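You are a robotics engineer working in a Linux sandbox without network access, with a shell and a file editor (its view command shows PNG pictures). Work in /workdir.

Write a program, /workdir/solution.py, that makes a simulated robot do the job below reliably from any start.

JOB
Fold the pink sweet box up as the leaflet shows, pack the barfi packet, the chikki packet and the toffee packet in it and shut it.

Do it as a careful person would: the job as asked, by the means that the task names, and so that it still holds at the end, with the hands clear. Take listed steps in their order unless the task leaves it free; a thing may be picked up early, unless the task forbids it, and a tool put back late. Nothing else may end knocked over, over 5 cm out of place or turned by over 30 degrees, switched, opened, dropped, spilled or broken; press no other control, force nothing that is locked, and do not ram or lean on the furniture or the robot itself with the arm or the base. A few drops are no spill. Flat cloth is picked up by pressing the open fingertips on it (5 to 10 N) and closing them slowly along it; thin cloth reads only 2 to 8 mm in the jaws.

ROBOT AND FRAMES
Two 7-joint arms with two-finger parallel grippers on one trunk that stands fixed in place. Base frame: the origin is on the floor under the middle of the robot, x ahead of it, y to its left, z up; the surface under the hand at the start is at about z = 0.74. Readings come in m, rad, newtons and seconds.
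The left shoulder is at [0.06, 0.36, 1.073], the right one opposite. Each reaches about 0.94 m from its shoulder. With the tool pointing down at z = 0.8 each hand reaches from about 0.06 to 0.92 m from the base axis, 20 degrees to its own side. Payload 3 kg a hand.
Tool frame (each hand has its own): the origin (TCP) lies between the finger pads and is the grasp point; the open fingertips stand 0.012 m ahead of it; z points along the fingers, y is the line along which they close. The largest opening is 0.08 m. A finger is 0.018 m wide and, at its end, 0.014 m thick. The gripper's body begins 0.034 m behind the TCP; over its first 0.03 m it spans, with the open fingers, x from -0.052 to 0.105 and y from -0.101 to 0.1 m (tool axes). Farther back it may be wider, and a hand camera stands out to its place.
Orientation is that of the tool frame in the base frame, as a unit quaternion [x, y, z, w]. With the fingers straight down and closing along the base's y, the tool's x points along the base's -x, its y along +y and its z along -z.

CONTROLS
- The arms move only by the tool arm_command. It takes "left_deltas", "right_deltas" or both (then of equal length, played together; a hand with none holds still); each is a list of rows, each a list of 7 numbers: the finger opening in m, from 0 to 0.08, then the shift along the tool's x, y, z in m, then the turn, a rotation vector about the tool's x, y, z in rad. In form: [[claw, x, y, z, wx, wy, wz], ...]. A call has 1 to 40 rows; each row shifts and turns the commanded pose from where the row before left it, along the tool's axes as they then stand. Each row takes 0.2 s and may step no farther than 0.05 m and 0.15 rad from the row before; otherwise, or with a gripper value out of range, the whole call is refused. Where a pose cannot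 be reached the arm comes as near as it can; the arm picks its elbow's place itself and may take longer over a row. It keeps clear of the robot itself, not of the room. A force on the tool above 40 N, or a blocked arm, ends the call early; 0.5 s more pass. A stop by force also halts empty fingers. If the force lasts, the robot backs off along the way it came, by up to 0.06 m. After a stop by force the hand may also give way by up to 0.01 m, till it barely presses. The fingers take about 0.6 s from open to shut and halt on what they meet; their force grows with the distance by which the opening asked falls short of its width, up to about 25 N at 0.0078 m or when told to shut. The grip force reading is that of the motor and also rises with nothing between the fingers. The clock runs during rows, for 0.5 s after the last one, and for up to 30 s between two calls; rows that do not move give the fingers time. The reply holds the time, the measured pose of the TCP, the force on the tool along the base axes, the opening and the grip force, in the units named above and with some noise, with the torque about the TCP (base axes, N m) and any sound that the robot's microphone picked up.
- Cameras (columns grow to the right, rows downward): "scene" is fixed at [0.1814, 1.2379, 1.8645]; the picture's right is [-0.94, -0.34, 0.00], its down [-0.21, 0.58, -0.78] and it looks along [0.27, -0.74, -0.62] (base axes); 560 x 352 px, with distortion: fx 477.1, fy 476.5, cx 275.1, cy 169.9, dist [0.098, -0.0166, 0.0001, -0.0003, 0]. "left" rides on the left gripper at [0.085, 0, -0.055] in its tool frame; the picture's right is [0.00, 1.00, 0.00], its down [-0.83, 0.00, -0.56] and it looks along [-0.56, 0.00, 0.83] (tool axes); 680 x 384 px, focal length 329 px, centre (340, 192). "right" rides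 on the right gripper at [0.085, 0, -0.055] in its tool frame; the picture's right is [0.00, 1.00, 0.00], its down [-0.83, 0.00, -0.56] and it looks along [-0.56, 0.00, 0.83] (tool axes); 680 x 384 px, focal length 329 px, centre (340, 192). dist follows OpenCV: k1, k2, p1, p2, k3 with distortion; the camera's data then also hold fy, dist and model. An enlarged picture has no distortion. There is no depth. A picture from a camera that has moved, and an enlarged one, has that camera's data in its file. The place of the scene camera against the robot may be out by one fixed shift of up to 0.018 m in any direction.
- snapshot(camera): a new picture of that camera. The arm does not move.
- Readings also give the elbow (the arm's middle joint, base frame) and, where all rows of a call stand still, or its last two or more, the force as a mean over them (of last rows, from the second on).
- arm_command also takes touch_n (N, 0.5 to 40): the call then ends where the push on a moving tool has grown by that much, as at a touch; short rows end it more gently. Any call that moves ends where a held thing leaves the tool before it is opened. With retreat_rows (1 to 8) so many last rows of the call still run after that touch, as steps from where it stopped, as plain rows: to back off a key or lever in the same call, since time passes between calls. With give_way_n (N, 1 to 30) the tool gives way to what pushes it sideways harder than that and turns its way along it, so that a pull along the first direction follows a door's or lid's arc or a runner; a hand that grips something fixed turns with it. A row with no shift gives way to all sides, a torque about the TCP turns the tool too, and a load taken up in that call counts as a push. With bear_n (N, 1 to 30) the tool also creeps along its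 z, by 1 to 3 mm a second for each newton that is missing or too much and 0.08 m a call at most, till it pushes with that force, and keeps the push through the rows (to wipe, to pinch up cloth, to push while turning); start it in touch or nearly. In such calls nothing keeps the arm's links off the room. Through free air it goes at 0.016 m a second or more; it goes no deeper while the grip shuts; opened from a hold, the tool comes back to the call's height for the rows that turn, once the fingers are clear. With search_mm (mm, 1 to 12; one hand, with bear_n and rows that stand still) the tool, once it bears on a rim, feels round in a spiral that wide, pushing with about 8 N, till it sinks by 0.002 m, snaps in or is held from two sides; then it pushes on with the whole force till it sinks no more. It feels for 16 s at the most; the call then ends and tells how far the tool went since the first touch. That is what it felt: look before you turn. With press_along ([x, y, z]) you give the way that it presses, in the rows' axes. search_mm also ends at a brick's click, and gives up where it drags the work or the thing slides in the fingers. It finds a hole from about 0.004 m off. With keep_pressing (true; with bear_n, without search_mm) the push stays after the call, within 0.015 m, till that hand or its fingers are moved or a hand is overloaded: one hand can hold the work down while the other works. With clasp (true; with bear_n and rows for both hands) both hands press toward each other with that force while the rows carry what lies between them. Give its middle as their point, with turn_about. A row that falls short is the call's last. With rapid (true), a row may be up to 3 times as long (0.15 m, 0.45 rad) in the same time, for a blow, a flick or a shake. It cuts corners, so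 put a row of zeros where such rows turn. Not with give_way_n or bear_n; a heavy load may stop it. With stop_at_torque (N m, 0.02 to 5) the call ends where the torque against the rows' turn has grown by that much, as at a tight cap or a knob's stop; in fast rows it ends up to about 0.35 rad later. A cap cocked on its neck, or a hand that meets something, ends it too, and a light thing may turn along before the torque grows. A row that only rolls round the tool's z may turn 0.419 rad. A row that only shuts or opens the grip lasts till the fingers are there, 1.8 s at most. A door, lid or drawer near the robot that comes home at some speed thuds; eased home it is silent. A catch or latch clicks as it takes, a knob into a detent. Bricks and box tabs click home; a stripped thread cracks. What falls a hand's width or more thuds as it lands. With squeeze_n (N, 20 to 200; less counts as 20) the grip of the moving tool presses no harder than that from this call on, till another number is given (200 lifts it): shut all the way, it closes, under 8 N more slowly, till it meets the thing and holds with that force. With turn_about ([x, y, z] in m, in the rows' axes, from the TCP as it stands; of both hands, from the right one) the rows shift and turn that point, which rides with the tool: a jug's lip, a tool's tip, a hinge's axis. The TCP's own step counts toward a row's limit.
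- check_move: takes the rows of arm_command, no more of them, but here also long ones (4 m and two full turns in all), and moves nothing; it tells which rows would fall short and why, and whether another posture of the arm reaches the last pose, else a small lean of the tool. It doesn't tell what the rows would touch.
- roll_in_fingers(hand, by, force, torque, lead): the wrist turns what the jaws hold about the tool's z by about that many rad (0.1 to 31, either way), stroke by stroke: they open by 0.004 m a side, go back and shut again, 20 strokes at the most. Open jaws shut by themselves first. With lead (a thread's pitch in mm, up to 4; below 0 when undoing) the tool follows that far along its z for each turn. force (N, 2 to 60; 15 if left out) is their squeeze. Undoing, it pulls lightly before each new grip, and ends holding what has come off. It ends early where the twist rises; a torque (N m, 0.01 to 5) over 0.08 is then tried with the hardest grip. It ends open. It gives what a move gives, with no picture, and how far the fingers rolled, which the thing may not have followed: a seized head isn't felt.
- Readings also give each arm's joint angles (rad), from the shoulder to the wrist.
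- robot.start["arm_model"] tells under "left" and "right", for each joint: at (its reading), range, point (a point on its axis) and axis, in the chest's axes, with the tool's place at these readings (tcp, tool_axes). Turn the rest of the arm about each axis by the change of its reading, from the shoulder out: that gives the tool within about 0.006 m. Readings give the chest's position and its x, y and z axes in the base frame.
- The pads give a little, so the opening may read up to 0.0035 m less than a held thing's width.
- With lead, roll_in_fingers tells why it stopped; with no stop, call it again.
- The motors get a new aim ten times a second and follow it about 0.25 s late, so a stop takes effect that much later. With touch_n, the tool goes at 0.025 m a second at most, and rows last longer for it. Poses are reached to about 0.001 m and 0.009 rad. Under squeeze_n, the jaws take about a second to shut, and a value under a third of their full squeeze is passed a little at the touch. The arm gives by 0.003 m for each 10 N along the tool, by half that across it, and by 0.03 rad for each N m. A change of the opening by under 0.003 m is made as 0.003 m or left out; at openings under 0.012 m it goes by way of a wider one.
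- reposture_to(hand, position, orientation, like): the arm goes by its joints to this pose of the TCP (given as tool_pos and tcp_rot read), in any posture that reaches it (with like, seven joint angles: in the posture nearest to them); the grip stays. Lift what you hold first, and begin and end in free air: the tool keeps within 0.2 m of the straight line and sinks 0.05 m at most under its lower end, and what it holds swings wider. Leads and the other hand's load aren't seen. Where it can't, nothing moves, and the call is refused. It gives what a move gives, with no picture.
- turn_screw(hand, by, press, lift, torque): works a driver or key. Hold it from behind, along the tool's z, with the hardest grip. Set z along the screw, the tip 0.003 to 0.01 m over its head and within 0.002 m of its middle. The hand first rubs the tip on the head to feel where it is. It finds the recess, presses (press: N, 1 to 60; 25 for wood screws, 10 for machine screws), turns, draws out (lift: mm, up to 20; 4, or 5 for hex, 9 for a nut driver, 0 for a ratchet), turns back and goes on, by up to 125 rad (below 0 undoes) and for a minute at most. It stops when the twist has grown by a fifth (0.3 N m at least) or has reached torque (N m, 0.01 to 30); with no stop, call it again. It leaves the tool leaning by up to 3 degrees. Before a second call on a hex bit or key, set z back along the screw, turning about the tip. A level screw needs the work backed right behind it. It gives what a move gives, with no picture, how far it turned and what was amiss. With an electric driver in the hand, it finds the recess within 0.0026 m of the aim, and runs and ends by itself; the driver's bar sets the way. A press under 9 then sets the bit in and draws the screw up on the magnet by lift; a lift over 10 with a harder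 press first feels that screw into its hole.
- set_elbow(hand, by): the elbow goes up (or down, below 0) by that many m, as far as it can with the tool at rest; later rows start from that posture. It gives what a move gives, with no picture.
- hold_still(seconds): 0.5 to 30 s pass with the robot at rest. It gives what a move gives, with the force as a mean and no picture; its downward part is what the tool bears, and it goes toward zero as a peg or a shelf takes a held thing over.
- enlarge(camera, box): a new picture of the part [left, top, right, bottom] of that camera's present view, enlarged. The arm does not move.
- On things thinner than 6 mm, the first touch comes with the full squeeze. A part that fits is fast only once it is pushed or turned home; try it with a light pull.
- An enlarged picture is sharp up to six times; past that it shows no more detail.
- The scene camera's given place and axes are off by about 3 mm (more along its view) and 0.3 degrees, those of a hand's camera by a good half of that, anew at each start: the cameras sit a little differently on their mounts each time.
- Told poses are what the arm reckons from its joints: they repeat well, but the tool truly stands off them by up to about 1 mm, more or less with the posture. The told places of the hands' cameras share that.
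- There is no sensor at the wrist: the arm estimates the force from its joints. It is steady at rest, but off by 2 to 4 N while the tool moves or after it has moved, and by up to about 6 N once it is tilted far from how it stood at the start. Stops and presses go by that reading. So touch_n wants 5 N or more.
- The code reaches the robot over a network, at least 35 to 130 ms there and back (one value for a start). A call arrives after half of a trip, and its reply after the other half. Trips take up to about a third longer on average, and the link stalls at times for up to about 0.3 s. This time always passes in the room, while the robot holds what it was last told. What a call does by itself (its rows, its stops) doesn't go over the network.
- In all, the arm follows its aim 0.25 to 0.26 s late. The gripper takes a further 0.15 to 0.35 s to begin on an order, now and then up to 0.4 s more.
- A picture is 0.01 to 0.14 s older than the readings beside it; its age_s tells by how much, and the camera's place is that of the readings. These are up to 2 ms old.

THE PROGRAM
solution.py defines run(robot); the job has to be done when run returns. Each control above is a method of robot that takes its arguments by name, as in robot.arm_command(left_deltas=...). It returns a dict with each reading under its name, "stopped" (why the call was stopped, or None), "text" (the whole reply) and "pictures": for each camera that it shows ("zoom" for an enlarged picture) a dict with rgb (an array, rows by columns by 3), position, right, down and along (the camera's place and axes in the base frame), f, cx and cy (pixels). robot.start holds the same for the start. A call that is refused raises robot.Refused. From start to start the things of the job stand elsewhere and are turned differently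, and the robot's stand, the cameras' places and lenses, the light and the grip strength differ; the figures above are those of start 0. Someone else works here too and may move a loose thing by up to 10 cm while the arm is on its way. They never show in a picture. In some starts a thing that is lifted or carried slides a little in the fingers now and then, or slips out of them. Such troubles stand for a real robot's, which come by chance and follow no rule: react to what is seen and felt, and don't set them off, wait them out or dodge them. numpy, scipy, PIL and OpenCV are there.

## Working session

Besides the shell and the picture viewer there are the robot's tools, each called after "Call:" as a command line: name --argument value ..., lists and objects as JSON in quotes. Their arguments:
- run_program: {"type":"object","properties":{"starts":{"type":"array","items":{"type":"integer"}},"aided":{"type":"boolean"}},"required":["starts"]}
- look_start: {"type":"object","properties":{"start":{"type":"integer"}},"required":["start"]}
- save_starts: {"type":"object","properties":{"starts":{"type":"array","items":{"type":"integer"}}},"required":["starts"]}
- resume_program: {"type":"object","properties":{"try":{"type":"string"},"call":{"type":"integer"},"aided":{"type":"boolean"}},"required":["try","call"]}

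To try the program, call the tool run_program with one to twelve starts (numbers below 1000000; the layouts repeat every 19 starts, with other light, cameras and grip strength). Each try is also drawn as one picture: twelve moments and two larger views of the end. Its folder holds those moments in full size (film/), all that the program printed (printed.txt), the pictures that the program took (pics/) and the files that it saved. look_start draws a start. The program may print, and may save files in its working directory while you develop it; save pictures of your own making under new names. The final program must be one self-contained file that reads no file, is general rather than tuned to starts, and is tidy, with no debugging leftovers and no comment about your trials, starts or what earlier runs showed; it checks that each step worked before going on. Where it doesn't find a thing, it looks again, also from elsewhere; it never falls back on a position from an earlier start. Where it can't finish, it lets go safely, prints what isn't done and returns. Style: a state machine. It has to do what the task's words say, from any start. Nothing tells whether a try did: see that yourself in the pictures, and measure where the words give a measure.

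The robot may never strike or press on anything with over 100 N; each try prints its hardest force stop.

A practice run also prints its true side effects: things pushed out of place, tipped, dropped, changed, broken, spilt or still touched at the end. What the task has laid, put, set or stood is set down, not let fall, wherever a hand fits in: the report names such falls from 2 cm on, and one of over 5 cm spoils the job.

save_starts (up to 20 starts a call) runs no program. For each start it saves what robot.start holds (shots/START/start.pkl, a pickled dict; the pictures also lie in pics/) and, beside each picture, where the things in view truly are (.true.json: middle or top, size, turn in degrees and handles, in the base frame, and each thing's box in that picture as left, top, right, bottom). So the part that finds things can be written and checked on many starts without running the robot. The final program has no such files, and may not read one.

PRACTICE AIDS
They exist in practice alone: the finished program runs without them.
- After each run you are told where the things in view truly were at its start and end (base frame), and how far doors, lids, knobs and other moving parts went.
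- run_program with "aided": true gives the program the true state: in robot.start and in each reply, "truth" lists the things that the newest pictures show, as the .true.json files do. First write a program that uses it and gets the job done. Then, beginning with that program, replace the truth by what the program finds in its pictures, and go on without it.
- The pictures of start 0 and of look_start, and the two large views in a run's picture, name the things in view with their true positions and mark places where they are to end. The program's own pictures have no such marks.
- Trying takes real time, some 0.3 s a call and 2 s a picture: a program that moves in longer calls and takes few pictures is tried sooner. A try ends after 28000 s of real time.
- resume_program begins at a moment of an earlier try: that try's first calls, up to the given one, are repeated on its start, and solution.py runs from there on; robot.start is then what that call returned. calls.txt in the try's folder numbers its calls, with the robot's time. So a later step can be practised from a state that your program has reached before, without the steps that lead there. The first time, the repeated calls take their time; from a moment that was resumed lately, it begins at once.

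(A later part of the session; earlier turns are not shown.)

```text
truly, parts that move: pink sweet box front wall turns from 90 (shut) to 0 (open) degrees: 0 at the start, 0 to 141.4 on the way, 89.3 at the end; pink sweet box back wall turns from 90 (shut) to 0 (open) degrees: -0 at the start, -0 to 148.4 on the way, 91 at the end; pink sweet box left outer wall turns from 90 (shut) to 0 (open) degrees: -0 at the start, -0 to 90.4 on the way, 89.6 at the end; pink sweet box left front ear turns from 90 (shut) to 0 (open) degrees: -0 at the start, -10.3 to 147.2 on the way, 89.5 at the end; pink sweet box left back ear turns from 90 (shut) to 0 (open) degrees: 0 at the start, -28.2 to 146.8 on the way, 89.5 at the end; pink sweet box right outer wall turns from 90 (shut) to 0 (open) degrees: -0 at the start, -0 to 90.4 on the way, 89.6 at the end; pink sweet box right front ear turns from 90 (shut) to 0 (open) degrees: -0 at the start, -10.3 to 147.6 on the way, 89.5 at the end; pink sweet box left wall top turns from 90 (shut) to 0 (open) degrees: 0 at the start, 0 to 99.2 on the way, 89.6 at the end
The box is packed and shut.

start 333: the program ran to its end; ended at 889 s after 543 calls; force stops 0; side effects: none; picture: runs/090_start333/film.png
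truly, at the start (base frame, m): pink sweet box middle [0.524, 0.172, 0.741], turned -88.0 degrees; barfi packet middle [0.546, -0.348, 0.758], turned -38.0 degrees; pink sweet box inside top [0.528, 0.172, 0.743], turned -88.0 degrees; chikki packet middle [0.598, -0.281, 0.758], turned -38.0 degrees; toffee packet middle [0.65, -0.214, 0.758], turned -38.0 degrees; pink sweet box back wall middle [0.614, 0.175, 0.741], turned to -0.0 degrees (shut 90.0, open 0.0); pink sweet box left back ear middle [0.608, 0.289, 0.741], turned to 0.0 degrees (shut 90.0, open 0.0); pink sweet box lid middle [0.702, 0.178, 0.741], turned to -0.0 degrees (shut 90.0, open 0.0); pink sweet box right back ear middle [0.616, 0.061, 0.741], turned to 0.0 degrees (shut 90.0, open 0.0); sweets board middle [0.598, -0.281, 0.745], turned -38.0 degrees; pink sweet box left outer wall middle [0.52, 0.301, 0.741], turned to -0.0 degrees (shut 90.0, open 0.0); pink sweet box right outer wall middle [0.529, 0.043, 0.741], turned to -0.0 degrees (shut 90.0, open 0.0); pink sweet box front wall middle [0.435, 0.168, 0.741], turned to 0.0 degrees (shut 90.0, open 0.0); pink sweet box left lid wing middle [0.698, 0.286, 0.741], turned to 0.0 degrees (shut 90.0, open 0.0); pink sweet box right lid wing middle [0.705, 0.07, 0.741], turned to 0.0 degrees (shut 90.0, open 0.0); pink sweet box left wall top middle [0.519, 0.339, 0.741], turned to 0.0 degrees (shut 90.0, open 0.0)
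truly, at the end (base frame, m): pink sweet box right wall top middle [0.551, 0.077, 0.813], turned to 90.0 degrees (shut 90.0, open 0.0); pink sweet box left wall top middle [0.537, 0.257, 0.813], turned to 89.7 degrees (shut 90.0, open 0.0); pink sweet box right lid wing middle [0.552, 0.085, 0.785], turned to 89.4 degrees (shut 90.0, open 0.0); pink sweet box right outer wall middle [0.551, 0.074, 0.777], turned to 89.6 degrees (shut 90.0, open 0.0); pink sweet box left lid wing middle [0.539, 0.249, 0.785], turned to 90.8 degrees (shut 90.0, open 0.0); pink sweet box left outer wall middle [0.536, 0.261, 0.777], turned to 89.6 degrees (shut 90.0, open 0.0); pink sweet box right inner wall middle [0.551, 0.081, 0.778], turned to 89.4 degrees (shut 90.0, open 0.0); pink sweet box left inner wall middle [0.537, 0.253, 0.778], turned to 89.7 degrees (shut 90.0, open 0.0); pink sweet box lid middle [0.544, 0.167, 0.811], turned to 90.3 degrees (shut 90.0, open 0.0); pink sweet box back wall middle [0.597, 0.172, 0.777], turned to 91.1 degrees (shut 90.0, open 0.0); pink sweet box tuck flap middle [0.492, 0.163, 0.778], turned to 89.4 degrees (shut 90.0, open 0.0); pink sweet box front wall middle [0.49, 0.163, 0.777], turned to 89.3 degrees (shut 90.0, open 0.0); sweets board middle [0.598, -0.281, 0.745], turned -38.0 degrees; sweet box leaflet middle [0.945, 0.023, 0.873], turned -90.0 degrees
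truly, parts that move: pink sweet box back wall turns from 90 (shut) to 0 (open) degrees: -0 at the start, -0 to 148.3 on the way, 91.1 at the end; pink sweet box left back ear turns from 90 (shut) to 0 (open) degrees: 0 at the start, -27.8 to 148.5 on the way, 89.5 at the end; pink sweet box lid turns from 90 (shut) to 0 (open) degrees: -0 at the start, -106.7 to 90.3 on the way, 90.3 at the end; pink sweet box right back ear turns from 90 (shut) to 0 (open) degrees: 0 at the start, -27.8 to 144.6 on the way, 89.5 at the end; pink sweet box left outer wall turns from 90 (shut) to 0 (open) degrees: -0 at the start, -0 to 90.4 on the way, 89.6 at the end; pink sweet box right outer wall turns from 90 (shut) to 0 (open) degrees: -0 at the start, -0.1 to 90.4 on the way, 89.6 at the end; pink sweet box front wall turns from 90 (shut) to 0 (open) degrees: 0 at the start, 0 to 141 on the way, 89.3 at the end; pink sweet box left lid wing turns from 90 (shut) to 0 (open) degrees: 0 at the start, -1.5 to 154.5 on the way, 90.8 at the end
The box is packed and shut.
```

```bash
cd /workdir && cat dev/chk.py && python3 dev/chk.py 090_start322 090_start323 090_start324 090_start325 090_start326 090_start327 && cp pics/m.png pics/m_a.png && python3 dev/chk.py 090_start328 090_start329 090_start330 090_start331 090_start332 090_start333 && cp pics/m.png pics/m_b.png; cmp solution.py dev/final_090.py && echo same
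```

```text
import sys,glob,json,cv2,numpy as np
rows=[]
for d in sys.argv[1:]:
    F=sorted(glob.glob(f'/workdir/runs/{d}/pics/*_left.png'),key=lambda f:int(f.split('/')[-1].split('_')[0]))
    top=[]
    for f in F[10:]:
        j=json.load(open(f[:-4]+'.json')); p=j['position']; a=j['along']
        if abs(p[2]-1.03)<0.006 and a[0]>0.2 and abs(a[1])<0.1: top.append(f)
    T=[cv2.resize(cv2.imread(f)[70:300,190:490],(208,160),interpolation=cv2.INTER_AREA) for f in top[-5:]]
    T+=[np.zeros((160,208,3),np.uint8)]*(5-len(T))
    T=T[:4] if len(top)<5 else T[1:]
    T.append(cv2.resize(cv2.imread(F[-1])[60:330,170:520],(208,160),interpolation=cv2.INTER_AREA))
    r=np.hstack(T); cv2.putText(r,d,(3,14),0,0.5,(0,255,255),1); rows.append(r); print(d,len(top))
cv2.imwrite('/workdir/pics/m.png',np.vstack(rows))
090_start322 3
090_start323 3
090_start324 3
090_start325 3
090_start326 3
090_start327 3
090_start328 4
090_start329 4
090_start330 3
090_start331 3
090_start332 3
090_start333 3
same
```

View /workdir/pics/m_a.png

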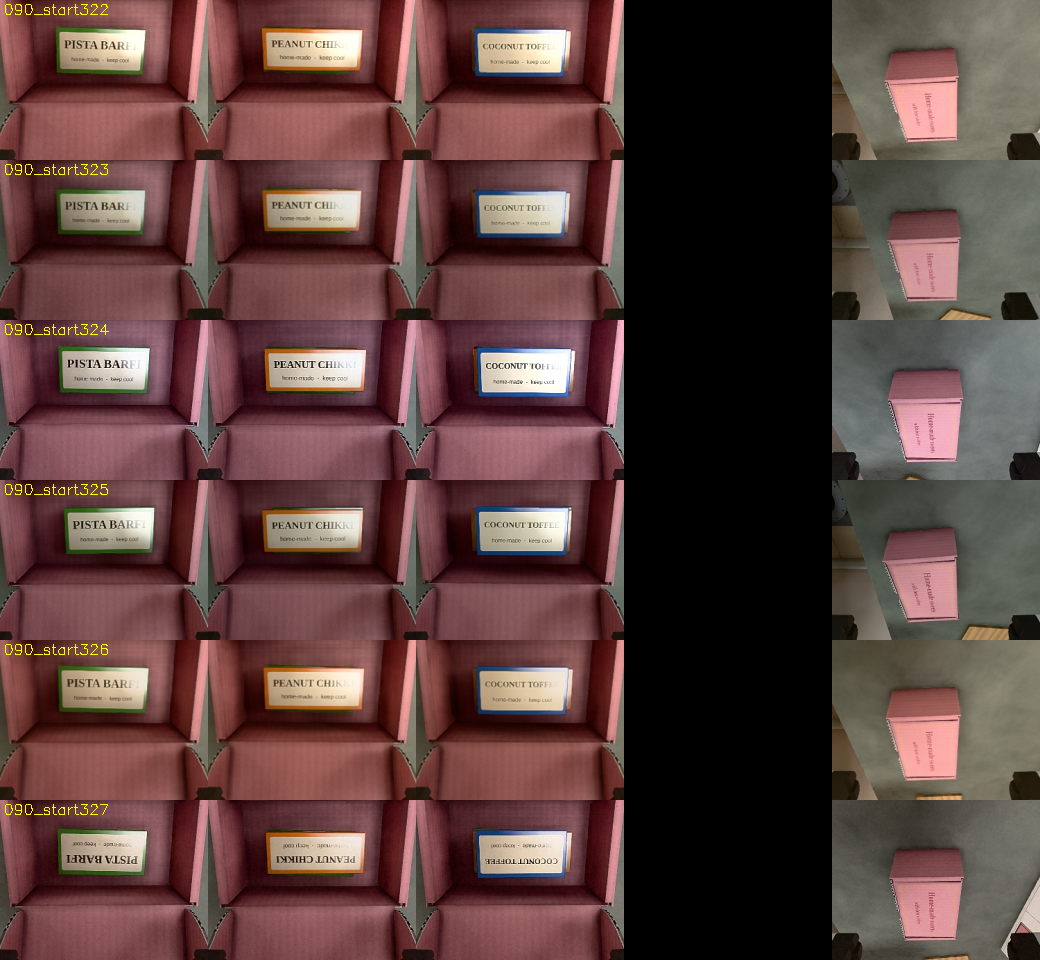

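View /workdir/pics/m_b.png

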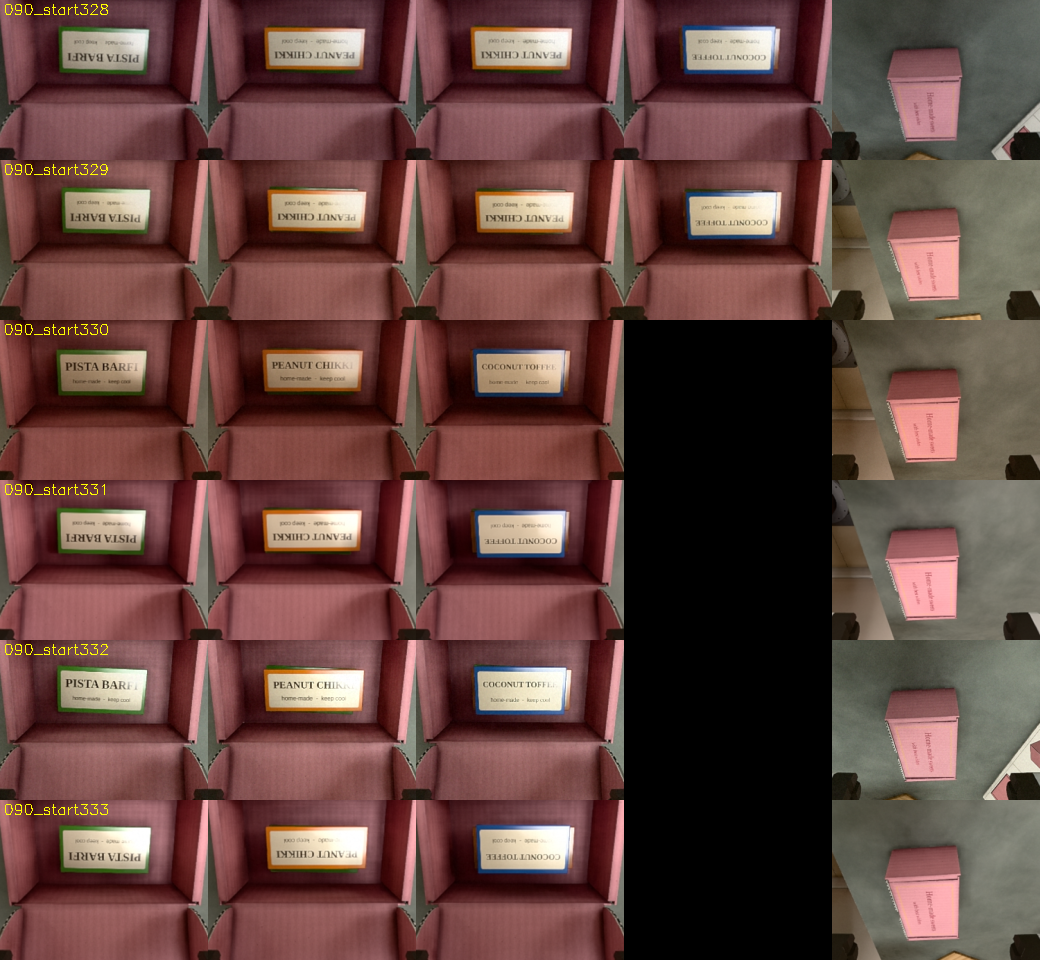

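```bash
cd /workdir && for s in 324 328 329; do echo "== $s"; cat runs/090_start$s/printed.txt; grep -n -i -B3 -A3 "stop\|left the tool" runs/090_start$s/calls.txt | cut -c1-260 | head -50; done; ls runs/090_start328 | head
```

```text
== 324
lift the front wall: a move was stopped: stopped in row 4 (right hand): the force on the tool passed its limit at 40 N (the readings are from after the stop); the commanded pose is now the measured one
The box is packed and shut.
== 328
lift the front wall: a move was stopped: stopped in row 3 (left hand): the force on the tool passed its limit at 40 N (the readings are from after the stop); the commanded pose is now the measured one
pack the toffee packet: a move was stopped: stopped in row 4 (right hand): the held thing left the tool; the commanded pose is now the measured one
The box is packed and shut.
== 329
pack the toffee packet: the toffee packet has been moved
The box is packed and shut.
calls.txt
film
film.png
pics
printed.txt
solution.py
```

```bash
cd /workdir && sed -n 1,560p solution.py
```

```text
"""Fold a roll-end tuck-top box from its flat blank, pack three packets and shut it.

Lengths are in mm and angles in degrees. The box frame has its origin on the table under
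the middle of the box's floor, u toward the lid, v to the left and z up. A side is +1 for
left and -1 for right, both for the box's parts and for the hands.
"""
import re
from collections import namedtuple
from contextlib import suppress
from enum import Enum

import cv2
import numpy as np
from scipy.spatial.transform import Rotation

LEFT, RIGHT = 1, -1
NAME = {LEFT: "left", RIGHT: "right"}
U, V, Z = np.eye(3)


class Failed(Exception):
    """A step cannot be done."""


# ---------------------------------------------------------------- geometry

def sin(a):
    return np.sin(np.radians(a))


def cos(a):
    return np.cos(np.radians(a))


def vec(*values):
    return np.array(values, float)


def turn(axis, angle=1.0):
    return Rotation.from_rotvec(np.asarray(axis, float) * angle, degrees=True).as_matrix()


def turn_of(R):
    return Rotation.from_matrix(R).as_rotvec(degrees=True)


def tilt(R, toward, angle):
    """Lean the wrist toward a level direction."""
    return turn(np.cross(Z, toward), angle) @ R


def facing(azimuth, lean_u=0.0, lean_v=0.0):
    """Fingers down, the camera on the side of the azimuth, the wrist leaning along u and v."""
    return turn((-lean_v, lean_u, 0)) @ turn(Z, azimuth + 180) @ np.diag([-1.0, 1.0, -1.0])


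# ---------------------------------------------------------------- the box

HALF_CARD = 1.4
HINGE_U, EAR_V = 54.0, 90.0
RIM_Z, LID_LENGTH = 72.4, 104.7


def blank_panels():
    """name: (parent, point on the hinge, hinge axis, outline on the flat blank)"""
    def rectangle(u0, u1, v0, v1):
        return [(u0, v0), (u1, v0), (u1, v1), (u0, v1)]

    notch = [(-124.4 + 11 * sin(a), 11 * cos(a)) for a in range(0, 181, 45)]
    flap = [(229.7, 77), (274, 77), (288, 71), (294, 57)]
    ear = [(57, 90), (122.3, 90), (120.8, 115), (106.2, 139.5), (61, 139.5), (57, 135.5)]
    inner = [(51, 171.1), (48, 239.3), (39, 239.3), (37, 242.5), (20, 242.5), (18, 239.3)]
    wing = [(127, 82.2), (131, 97), (136, 107), (147, 122), (158, 133), (172, 143.3),
            (200, 143.3), (223, 82.2)]
    panels = {
        "floor": (None, (0, 0), U, rectangle(-54, 54, -93.3, 93.3)),
        "front": ("floor", (-54, 0), V, [(-54, -90), (-54, 90), (-124.4, 90), *notch, (-124.4, -90)]),
        "back": ("floor", (54, 0), -V, rectangle(54, 125, -90, 90)),
        "lid": ("back", (125, 0), -V, rectangle(125, 229.7, -82.5, 82.5)),
        "flap": ("lid", (229.7, 0), -V, flap + [(u, -v) for u, v in flap[::-1]]),
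    }
    for side, name in NAME.items():
        for part, parent, outline in (
                ("front ear", "front", [(-u, v) for u, v in ear]),
                ("back ear", "back", ear),
                ("outer wall", "floor", rectangle(-55.5, 55.5, 93.3, 164.2)),
                ("wall top", f"{name} outer wall", rectangle(-55.5, 55.5, 164.2, 171.1)),
                ("inner wall", f"{name} wall top", inner + [(-u, v) for u, v in inner[::-1]]),
                ("wing", "lid", wing)):
            panels[f"{name} {part}"] = (parent, (0, side * outline[0][1]), side * U,
                                        [(u, side * v) for u, v in outline])
    return panels


PANELS = blank_panels()
HINGES = list(PANELS)[1:]


class Box:
    """Where the box stands and how far each of its creases is folded."""

    def __init__(self, origin, yaw, angles=None):
        self.origin, self.yaw = np.array(origin, float), float(yaw)
        self.angles = dict(angles or dict.fromkeys(HINGES, 0.0))
        self.axes = turn(Z, yaw)

    def placed(self, x, y, yaw):
        return Box((x, y, self.origin[2]), yaw, self.angles)

    def folded(self, angles):
        return Box(self.origin, self.yaw, {**self.angles, **angles})

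    def to_base(self, p):
        return self.origin + np.asarray(p, float) @ self.axes.T

    def from_base(self, p):
        return (np.asarray(p, float) - self.origin) @ self.axes

    def frames(self):
        """For each panel, the turn and shift from the flat blank to the base frame."""
        frames = {"floor": (self.axes, self.origin + HALF_CARD * Z)}
        for name in HINGES:
            parent, point, axis, _ = PANELS[name]
            R0, t0 = frames[parent]
            R, p = turn(axis, self.angles[name]), vec(*point, 0)
            frames[name] = (R0 @ R, R0 @ (p - R @ p) + t0)
        return tuple(np.array(x) for x in zip(*frames.values()))


# ---------------------------------------------------------------- the arms

WORK_MIDDLE, SHOULDER = (520, 100, 740), {LEFT: (60, 360), RIGHT: (60, -360)}
TIP, PALM, WRIST = (0, 0, 12), (0, 0, -35.6), (0, 0, -210)
FINGER = 13.5
POSTURE = {LEFT: [-0.6, 0.3, 0.45, 2.1, 0, 0.85, -1.6], RIGHT: [0.1, 0.4, 0.6, 1.9, 0, 0.85, -0.9]}
CAMERA, CAMERA_PITCH = (85, 0, -55), 34


def pose(p, R, opening=None, point=TIP):
    """The tool pose that puts a point of the hand at p; opening None leaves the jaws alone."""
    return np.asarray(p, float) - R @ point, R, opening


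def camera_pose(eye, azimuth, pitch):
    """The hand camera at eye, looking pitch degrees off straight down, away from the azimuth."""
    R = tilt(facing(azimuth), vec(cos(azimuth), sin(azimuth), 0), pitch - CAMERA_PITCH)
    return pose(eye, R, 80, CAMERA)


def hand_blocks(opening):
    """Blocks round a hand's fingers, body, camera and wrist, in its tool frame."""
    blocks = [[(-54, 34), (-104, 104), (-100, -32)], [(30, 107), (-24, 24), (-92, -38)],
              [(-50, 50), (-50, 50), (-280, -100)]]
    for way in (1, -1):
        blocks += [[(-12, 12), sorted(way * (opening / 2 + vec(-3, wide))), depth]
                   for wide, depth in ((17, (-8, 16)), (29, (-34, -8)))]
    return np.array(blocks, float)


class Arms:
    """Moves the hands to poses given in the frame of self.box."""

    def __init__(self, robot):
        self.robot, self.reply = robot, robot.start
        self.box = Box(WORK_MIDDLE, 0)
        self.aim = {side: self.measured(side) for side in NAME}
        self.opening = {side: min(self.width(side), 80) for side in NAME}
        self.doubt = dict.fromkeys(NAME, (0, 0))
        self.sounds, self.carrying = "", False

    def reading(self, side, name):
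        return np.array(self.reply[f"{NAME[side]}_{name}"])

    def measured(self, side):
        return (1000 * self.reading(side, "tool_pos"),
                Rotation.from_quat(self.reading(side, "tcp_rot")).as_matrix())

    def width(self, side):
        return 1000 * float(self.reading(side, "gripper_width"))

    def force(self, side):
        return self.reading(side, "force") @ self.box.axes

    def where(self, side, point=TIP):
        p, R = self.measured(side)
        return self.box.from_base(p + R @ point)

    def aimed(self, side):
        p, R = self.aim[side]
        return self.box.from_base(p), self.box.axes.T @ R

    def stretch(self, side, p):
        """The level distance of a point from this arm's shoulder."""
        return np.linalg.norm(self.box.to_base(p)[:2] - SHOULDER[side])

    def accept(self, reply):
        self.reply = reply
        self.sounds += str(reply.get("heard") or "")

    def wait(self, seconds):
        self.accept(self.robot.hold_still(seconds=seconds))

    def raise_elbow(self, side):
        self.accept(self.robot.set_elbow(hand=NAME[side], by=0.2))

    def reposture(self, side, p, R):
        """Go by the joints to this pose in the working posture, if there is a way."""
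        p, R = self.box.to_base(p), self.box.axes @ R
        with suppress(self.robot.Refused):
            self.accept(self.robot.reposture_to(
                hand=NAME[side], position=(p / 1000).tolist(), like=POSTURE[side],
                orientation=Rotation.from_matrix(R).as_quat().tolist()))
            self.aim[side] = p, R

    def settle(self, side):
        if np.abs(self.reading(side, "joint angles") - POSTURE[side])[[0, 2]].max() > 0.35:
            self.reposture(side, *self.aimed(side))

    def subdivide(self, paths, step, swing):
        """Base-frame paths of equal length, cut into rows short enough for the robot."""
        rows = {side: [(*self.aim[side], self.opening[side])] for side in paths}
        for targets in zip(*paths.values()):
            legs = [(rows[side], p - rows[side][-1][0], g, turn_of(rows[side][-1][1].T @ R))
                    for side, (p, R, g) in zip(paths, targets)]
            count = max(max(1, np.linalg.norm(shift) / step, np.linalg.norm(twist) / swing)
                        for _, shift, _, twist in legs)
            count = int(np.ceil(count - 1e-6))
            for row, shift, g, twist in legs:
                p, R, last = row[-1]
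                row += [(p + shift * k / count, R @ turn(twist, k / count), last if g is None else g)
                        for k in range(1, count + 1)]
        return rows

    def play(self, paths, step=40, swing=7.5, back_off=True, **options):
        """Play base-frame paths together; tells whether a touch asked for ended the move."""
        while any(paths.values()):
            rows = self.subdivide(paths, step, swing)
            paths = {side: row[41:] for side, row in rows.items()}
            deltas = {f"{NAME[side]}_deltas": [
                [float(x) for x in (g / 1000, *((p - p0) @ R0 / 1000), *np.radians(turn_of(R0.T @ R)))]
                for (p0, R0, _), (p, R, g) in zip(row, row[1:41])] for side, row in rows.items()}
            self.accept(self.robot.arm_command(**deltas, **options))
            stopped = self.reply["stopped"] or ""
            touched = "as was asked" in stopped
            done = int(next(iter(re.findall(r"row (\d+)", stopped)), 1))
            if "left the tool" in stopped and not self.carrying:
                paths = {side: row[done:] for side, row in rows.items()}
                for side, row in rows.items():
                    self.aim[side], self.opening[side] = self.measured(side), row[done][2]
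                    self.doubt[side] = 1, 1
                continue
            for side, row in rows.items():
                p, R, self.opening[side] = row[:41][-1]
                self.aim[side] = p, R
                if (stopped and not touched) or f"{NAME[side]} hand out of reach" in self.reply["text"]:
                    self.aim[side], self.doubt[side] = self.measured(side), (1, 1)
                elif touched or "bear_n" in options:
                    self.aim[side], self.doubt[side] = (self.measured(side)[0], R), (1, self.doubt[side][1])
            if touched:
                return True
            for side in NAME:
                if f"{NAME[side]} hand" in stopped:
                    self.aim[side], self.doubt[side] = self.measured(side), (1, 1)
            if "blocked" in stopped and back_off:
                self.play({side: [(p, R, None) for p, R, _ in row[:done][-5:][::-1]]
                           for side, row in rows.items()}, step, swing, False)
            if stopped:
                raise Failed(f"a move was stopped: {stopped}")
        return False

    def move_both(self, paths, **options):
        return self.play({side: [(self.box.to_base(p), self.box.axes @ R, g) for p, R, g in path]
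                          for side, path in paths.items()}, **options)

    def move(self, side, *path, **options):
        return self.move_both({side: path}, **options)

    def travel(self, side, *path, **options):
        """A move that ends in free air, where the reading shows what the robot's own aim is."""
        self.move(side, *path, **options)
        (p, R), (q, Q) = self.aim[side], self.measured(side)
        shift, twist = q - p, turn_of(Q @ R.T)
        share = np.maximum(self.doubt[side], (np.linalg.norm(shift) > 3.5, np.linalg.norm(twist) > 1.1))
        self.aim[side] = p + share[0] * shift, turn(twist, share[1]) @ R
        self.doubt[side] = share / (1 + share)

    def nudge(self, side, shift, opening=None, step=3, **options):
        p, R = self.aimed(side)
        return self.move(side, (p + shift, R, opening), step=step, **options)

    def set_jaws(self, side, opening, **options):
        self.nudge(side, 0, opening, **options)

    def put_down(self, side):
        self.carrying = False
        self.set_jaws(side, self.width(side) + 6, squeeze_n=200)
        self.wait(0.5)

    def rise(self, side, z):
        p, R = self.aimed(side)
        self.travel(side, (p + Z * max(5, z - self.where(side)[2]), R, None), step=20)

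    def yielding(self, side, force):
        """The shift of the aim that brings the force on the hand nearer to this one."""
        excess = self.force(side) - force
        return excess / (3.5, 3, 2.5) + U * excess[2] * 0.08

    def bear_down(self, side, newtons, rounds=3):
        """Shift the aim till the hand pushes straight down with this force."""
        for k in range(rounds):
            if k and np.abs(self.force(side) - newtons * Z).max() < 2:
                break
            self.nudge(side, self.yielding(side, newtons * Z))

    def palm_press(self, side, across, sideways, down, R, rounds):
        """Roll the palm to the turn R and press in short steps till both forces are felt."""
        for _ in range(rounds):
            p, Q = self.aimed(side)
            shift = np.clip(self.yielding(side, (sideways + 2) * across + (down + 3) * Z), -2.5, 2.5)
            self.move(side, pose(p + Q @ PALM + shift, R, None, PALM), step=4)
            if self.force(side) @ across > sideways and self.force(side)[2] > down:
                break

    def press_on(self, side, u, v, R, newtons, opening=80):
        """Set the fingertips down on flat card and bear on it."""
        p = vec(u, v, 2 * HALF_CARD)
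        self.travel(side, pose(p + 100 * Z, R, opening), pose(p + 9 * Z, R), step=30)
        if not self.nudge(side, -20 * Z, touch_n=5):
            raise Failed("there was no card under the fingers")
        self.bear_down(side, newtons)

    def lookout(self, side, out=200, z=230):
        """A pose beside the box, clear of it, from which the hand's camera sees it."""
        square = self.box.axes.T
        return pose(square @ vec(10, out * side, z), square @ facing(90 * side, 0, 10 * side), 80)

# ---------------------------------------------------------------- vision

class Picture:
    """A hand camera's picture; mount is the camera's offset (mm) and turn on its bracket."""

    def __init__(self, data, mount=np.zeros(6), hands=()):
        self.rgb = cv2.GaussianBlur(data["rgb"].astype(np.float32), (0, 0), 0.7)
        self.size = vec(*self.rgb.shape[1::-1])
        self.focal, self.centre = data["f"], vec(data["cx"], data["cy"]) - 0.5
        self.told = (1000 * np.array(data["position"]),
                     np.array([data["right"], data["down"], data["along"]]))
        self.hands = hands
        self.remount(mount)
        r, g, b = cv2.split(self.rgb)
        light, magenta = r + g + b + 30, np.minimum(r + b - 2 * g, r - g)
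        overexposed = np.clip((r - 240) / 14, 0, 1)
        pink = np.clip(((1 + overexposed) * magenta / light - 0.025) / 0.04, 0, 1)
        self.layers = np.dstack([light, magenta, pink])

    def remount(self, mount):
        position, axes = self.told
        self.position, self.axes = position + mount[:3] @ axes, turn(mount[3:]) @ axes

    def project(self, points):
        q = (points - self.position) @ self.axes.T
        return self.centre + self.focal * q[..., :2] / np.maximum(q[..., 2:], 1)

    def shows(self, points, margin=4):
        """Which points lie within the picture and are not hidden by a hand."""
        pixels = self.project(points)
        seen = ((pixels > margin) & (pixels < self.size - margin)).all(-1)
        for tcp, R, blocks in self.hands:
            start = (self.position - tcp) @ R
            rays = (points - self.position) @ R + 1e-9
            for block in blocks:
                a, b = (block[:, 0] - start) / rays, (block[:, 1] - start) / rays
                enter, leave = np.minimum(a, b).max(-1), np.maximum(a, b).min(-1)
                seen &= ~((enter < leave) & (enter > 0) & (enter < 1))
        return seen

    def sample(self, pixels, image=None):
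        xy = pixels.reshape(-1, pixels.shape[-2], 2).astype(np.float32)
        image = self.layers if image is None else image
        values = cv2.remap(image, xy, None, cv2.INTER_LINEAR, borderMode=cv2.BORDER_REPLICATE)
        return values.reshape(pixels.shape[:-1] + image.shape[2:])

    def card_edges(self, pixels, normals, reach):
        """Along each normal: how far off the clearest edge of pink card is, and how clear."""
        steps = np.arange(-reach - 2.5, reach + 2.6, 0.5)
        light, magenta, pink = np.moveaxis(
            self.sample(pixels[:, None] + normals[:, None] * steps[:, None]), -1, 0)
        inside, outside = slice(2, -6), slice(6, -2)
        total = light[:, inside] + light[:, outside]
        hue = (magenta[:, inside] - magenta[:, outside]) / total / 0.025
        shade = np.abs(light[:, inside] - light[:, outside]) / total / 0.12
        return best_peaks(np.maximum(hue, shade) * pink[:, :-8], steps[4:-4], reach)


def best_peaks(response, steps, reach):
    """In each row the place and height of the best peak, near ones being preferred."""
    before, middle, after = response[:, :-2], response[:, 1:-1], response[:, 2:]
    worth = np.tanh(middle) * (1 - 0.4 * np.abs(steps[1:-1]) / reach)
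    worth[(middle < before) | (middle < after)] = 0
    best = np.arange(len(worth)), worth.argmax(1)
    bend = np.maximum(2 * middle[best] - before[best] - after[best], 1e-6)
    fine = np.clip((after[best] - before[best]) / bend / 2, -0.5, 0.5)
    return steps[1:-1][best[1]] + fine / 2, np.minimum(middle[best], 1) * (worth[best] > 0)


def least_squares_step(pixels_at, x, normals, offsets, weights, prior, spread):
    """One Gauss-Newton step that moves outline pixels along their normals onto found edges."""
    here = pixels_at(x)
    J = np.array([((pixels_at(x + 0.01 * e) - here) * normals).sum(1) / 0.01
                  for e in np.eye(len(x))]).T
    A = (J.T * weights) @ J + np.diag(spread ** -2.0)
    return x + np.linalg.solve(A, (J.T * weights) @ offsets + (prior - x) / spread ** 2)


class Card:
    """Points on the outlines and faces of the panels, to compare a box with a picture."""

    GRID_ZERO = vec(130, 250)

    def __init__(self):
        edges, faces = [], []
        self.masks = np.zeros((len(PANELS), 500, 430), np.uint8)
        for i, (_, point, axis, outline) in enumerate(PANELS.values()):
            corners = np.array(outline, float)
            cv2.fillPoly(self.masks[i], [np.round(corners + self.GRID_ZERO).astype(np.int32)], 1)
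            way = np.sign(cv2.contourArea(corners.astype(np.float32), True))
            for a, b in zip(corners, np.roll(corners, -1, 0)):
                length = np.linalg.norm(b - a)
                along, count = (b - a) / length, max(1, round(length / 6))
                for p in a + np.outer(np.arange(count) + 0.5, b - a) / count:
                    edges.append((i, *p, 0, way * along[1], -way * along[0], 0, self.crease(i, p)))
            core = cv2.erode(self.masks[i], np.ones((9, 9), np.uint8))[::12, ::12]
            faces += [(i, *(p * 12 - self.GRID_ZERO), 0) for p in np.argwhere(core)[:, ::-1]]
        edges, faces = np.array(edges), np.array(faces)
        self.edge_panel, self.edge_point = edges[:, 0].astype(int), edges[:, 1:4]
        self.edge_out, self.edge_crease = edges[:, 4:7], edges[:, 7].astype(int)
        self.face_panel, self.face_point = faces[:, 0].astype(int), faces[:, 1:]

    @staticmethod
    def crease(panel, p):
        """Number of the panel whose hinge runs through this outline point; 0 on a cut edge."""
        for k, (name, (parent, _, _, outline)) in enumerate(PANELS.items()):
            if parent and list(PANELS)[panel] in (name, parent):
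                other = outline if k != panel else PANELS[parent][3]
                if cv2.pointPolygonTest(np.float32(other), tuple(p), True) > -0.6:
                    return k
        return 0

    @staticmethod
    def place(frames, panel, points):
        return np.einsum("nij,nj->ni", frames[0][panel], points) + frames[1][panel]

    def visible(self, frames, picture, panel, points):
        """The points on the face that is turned to the camera, and which of them it sees."""
        R, t = frames
        eye = np.einsum("kji,kj->ki", R, picture.position - t)
        points = points + np.outer(np.sign(eye[panel, 2]) * HALF_CARD, Z)
        world = self.place(frames, panel, points)
        local = (world - t[:, None]) @ R
        face = (np.sign(eye[:, 2]) * HALF_CARD)[:, None]
        share = (face - local[..., 2]) / (eye[:, 2:] - local[..., 2] + 1e-9)
        hit = local[..., :2] + share[..., None] * (eye[:, None, :2] - local[..., :2])
        cell = np.clip(np.round(hit + self.GRID_ZERO), 0, (429, 499)).astype(int)
        covered = self.masks[np.arange(len(R))[:, None], cell[..., 1], cell[..., 0]] > 0
        return points, ~(covered & (share > 0.003) & (share < 1)).any(0) & picture.shows(world)

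    def outline(self, box, picture):
        """The visible outline: panels, points on them, pixels, outward normals and weights."""
        frames, panel = box.frames(), self.edge_panel
        bend = np.abs([0, *box.angles.values()])[self.edge_crease]
        mitred = self.edge_point + self.edge_out * HALF_CARD * sin(bend)[:, None]
        points, seen = self.visible(frames, picture, panel, mitred)
        pixels, inward, along = (picture.project(self.place(frames, panel, points + step))
                                 for step in (0, -self.edge_out, np.cross(Z, self.edge_out)))
        normals = (along - pixels)[:, ::-1] * (1, -1)
        length = np.linalg.norm(normals, axis=1) + 1e-9
        depth = ((pixels - inward) * normals).sum(1) / length
        normals *= (np.sign(depth) / length)[:, None]
        weights = np.where(self.edge_crease, 0.4, 1) * np.minimum(length, 1)
        keep = seen & (np.abs(depth) > 0.12) & ((bend > 35) | (self.edge_crease == 0))
        return panel[keep], points[keep], pixels[keep], normals[keep], weights[keep]

    def faces(self, box, picture):
        frames = box.frames()
        points, seen = self.visible(frames, picture, self.face_panel, self.face_point)
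        return self.place(frames, self.face_panel, points)[seen]

    def evidence(self, box, picture):
        """How much of the picture speaks for this box, and the share of its outline found."""
        _, _, pixels, normals, weights = self.outline(box, picture)
        faces = self.faces(box, picture)
        if len(pixels) < 10 or len(faces) < 10:
            return 0.0, 0.0
        found = picture.card_edges(pixels, normals, 1.5)[1] @ weights
        not_pink = (1 - picture.sample(picture.project(faces))[:, 2]).sum()
        return found - 0.3 * weights.sum() - 0.7 * not_pink, found / weights.sum()

    @staticmethod
    def pink_covered(box, picture):
        """How many pink pixels lie within the box's silhouette."""
        mask = np.zeros(picture.layers.shape[:2], np.uint8)
        for (*_, outline), R, t in zip(PANELS.values(), *box.frames()):
            pixels = picture.project(np.array(outline) @ R.T[:2] + t)
            cv2.fillPoly(mask, [np.round(pixels).astype(np.int32)], 1)
        return picture.layers[..., 2][mask > 0].sum()

    def edge_offsets(self, box, picture, reach):
        panel, points, pixels, normals, weights = self.outline(box, picture)
        if len(pixels) < 10:
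            return panel, points, normals, 0 * weights, 0 * weights
        offsets, clear = picture.card_edges(pixels, normals, reach)
        return panel, points, normals, offsets, 0.5 * weights * clear ** 2 / (1 + (3 * offsets / reach) ** 2)

    def refine(self, box, picture, loose, reaches=(8, 6, 4, 3, 2, 2)):
        """Fit the box's place, and its creases within their spreads, to the picture's edges."""
        def build(x):
            return box.placed(*x[:3]).folded(dict(zip(loose, x[3:])))

        x = prior = vec(*box.origin[:2], box.yaw, *(box.angles[name] for name in loose))
        for reach in reaches:
            panel, points, *found = self.edge_offsets(build(x), picture, reach)
            x = least_squares_step(
                lambda y: picture.project(self.place(build(y).frames(), panel, points)),
                x, *found, prior, vec(10, 10, 5, *loose.values()))
        return build(x)

    def scan(self, box, picture, creases, low, high):
        """The common fold of these creases that suits the picture best."""
        return max((box.folded(dict.fromkeys(creases, a)) for a in np.arange(low, high + 1, 2.5)),
                   key=lambda b: self.evidence(b, picture)[0])

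    def track(self, box, picture, creases, span):
        """Fit a box that stands about right; the creases named may be anywhere in the span."""
        if box.angles["right inner wall"] > 45:
            loose, swinging = dict.fromkeys(("lid", "flap", "left wing", "right wing"), 3), ("lid",)
        else:
            loose, swinging = {name: 3 for name in HINGES if "wall" not in name}, ("back", "front")
        box = self.refine(box, picture, loose)
        for name in swinging:
            angle = box.angles[name]
            if abs(angle) > 10 and name not in creases:
                box = self.scan(box, picture, [name], min(angle, 92) - 20, min(angle + 20, 92))
        if creases:
            box = self.scan(box, picture, creases, *span)
        return self.refine(box, picture, loose, (6, 4, 3, 2, 2))

    def locate(self, box, picture, creases=(), span=None, shapes=({},), shift=110, swing=32):
        """The box as the picture shows it, moved or not, and the share of its outline found."""
        guesses = [box.folded(shape) for shape in shapes]
        found = [self.track(b, picture, creases, span) for b in guesses]
        if max(self.evidence(b, picture)[1] for b in found) < 0.7:
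            found += [self.track(b, picture, creases, span)
                      for guess in guesses for b in self.search(guess, picture, shift, swing)]
        best = max(found, key=lambda b: self.evidence(b, picture)[0] + self.pink_covered(b, picture) / 200)
        return best, self.evidence(best, picture)[1]

    def search(self, box, picture, shift, swing):
        """Places near the box's own at which its faces best cover what is pink."""
        faces = box.from_base(self.place(box.frames(), self.face_panel, self.face_point))[::5]
        pink = cv2.GaussianBlur(picture.layers[..., 2], (0, 0), 3)
```

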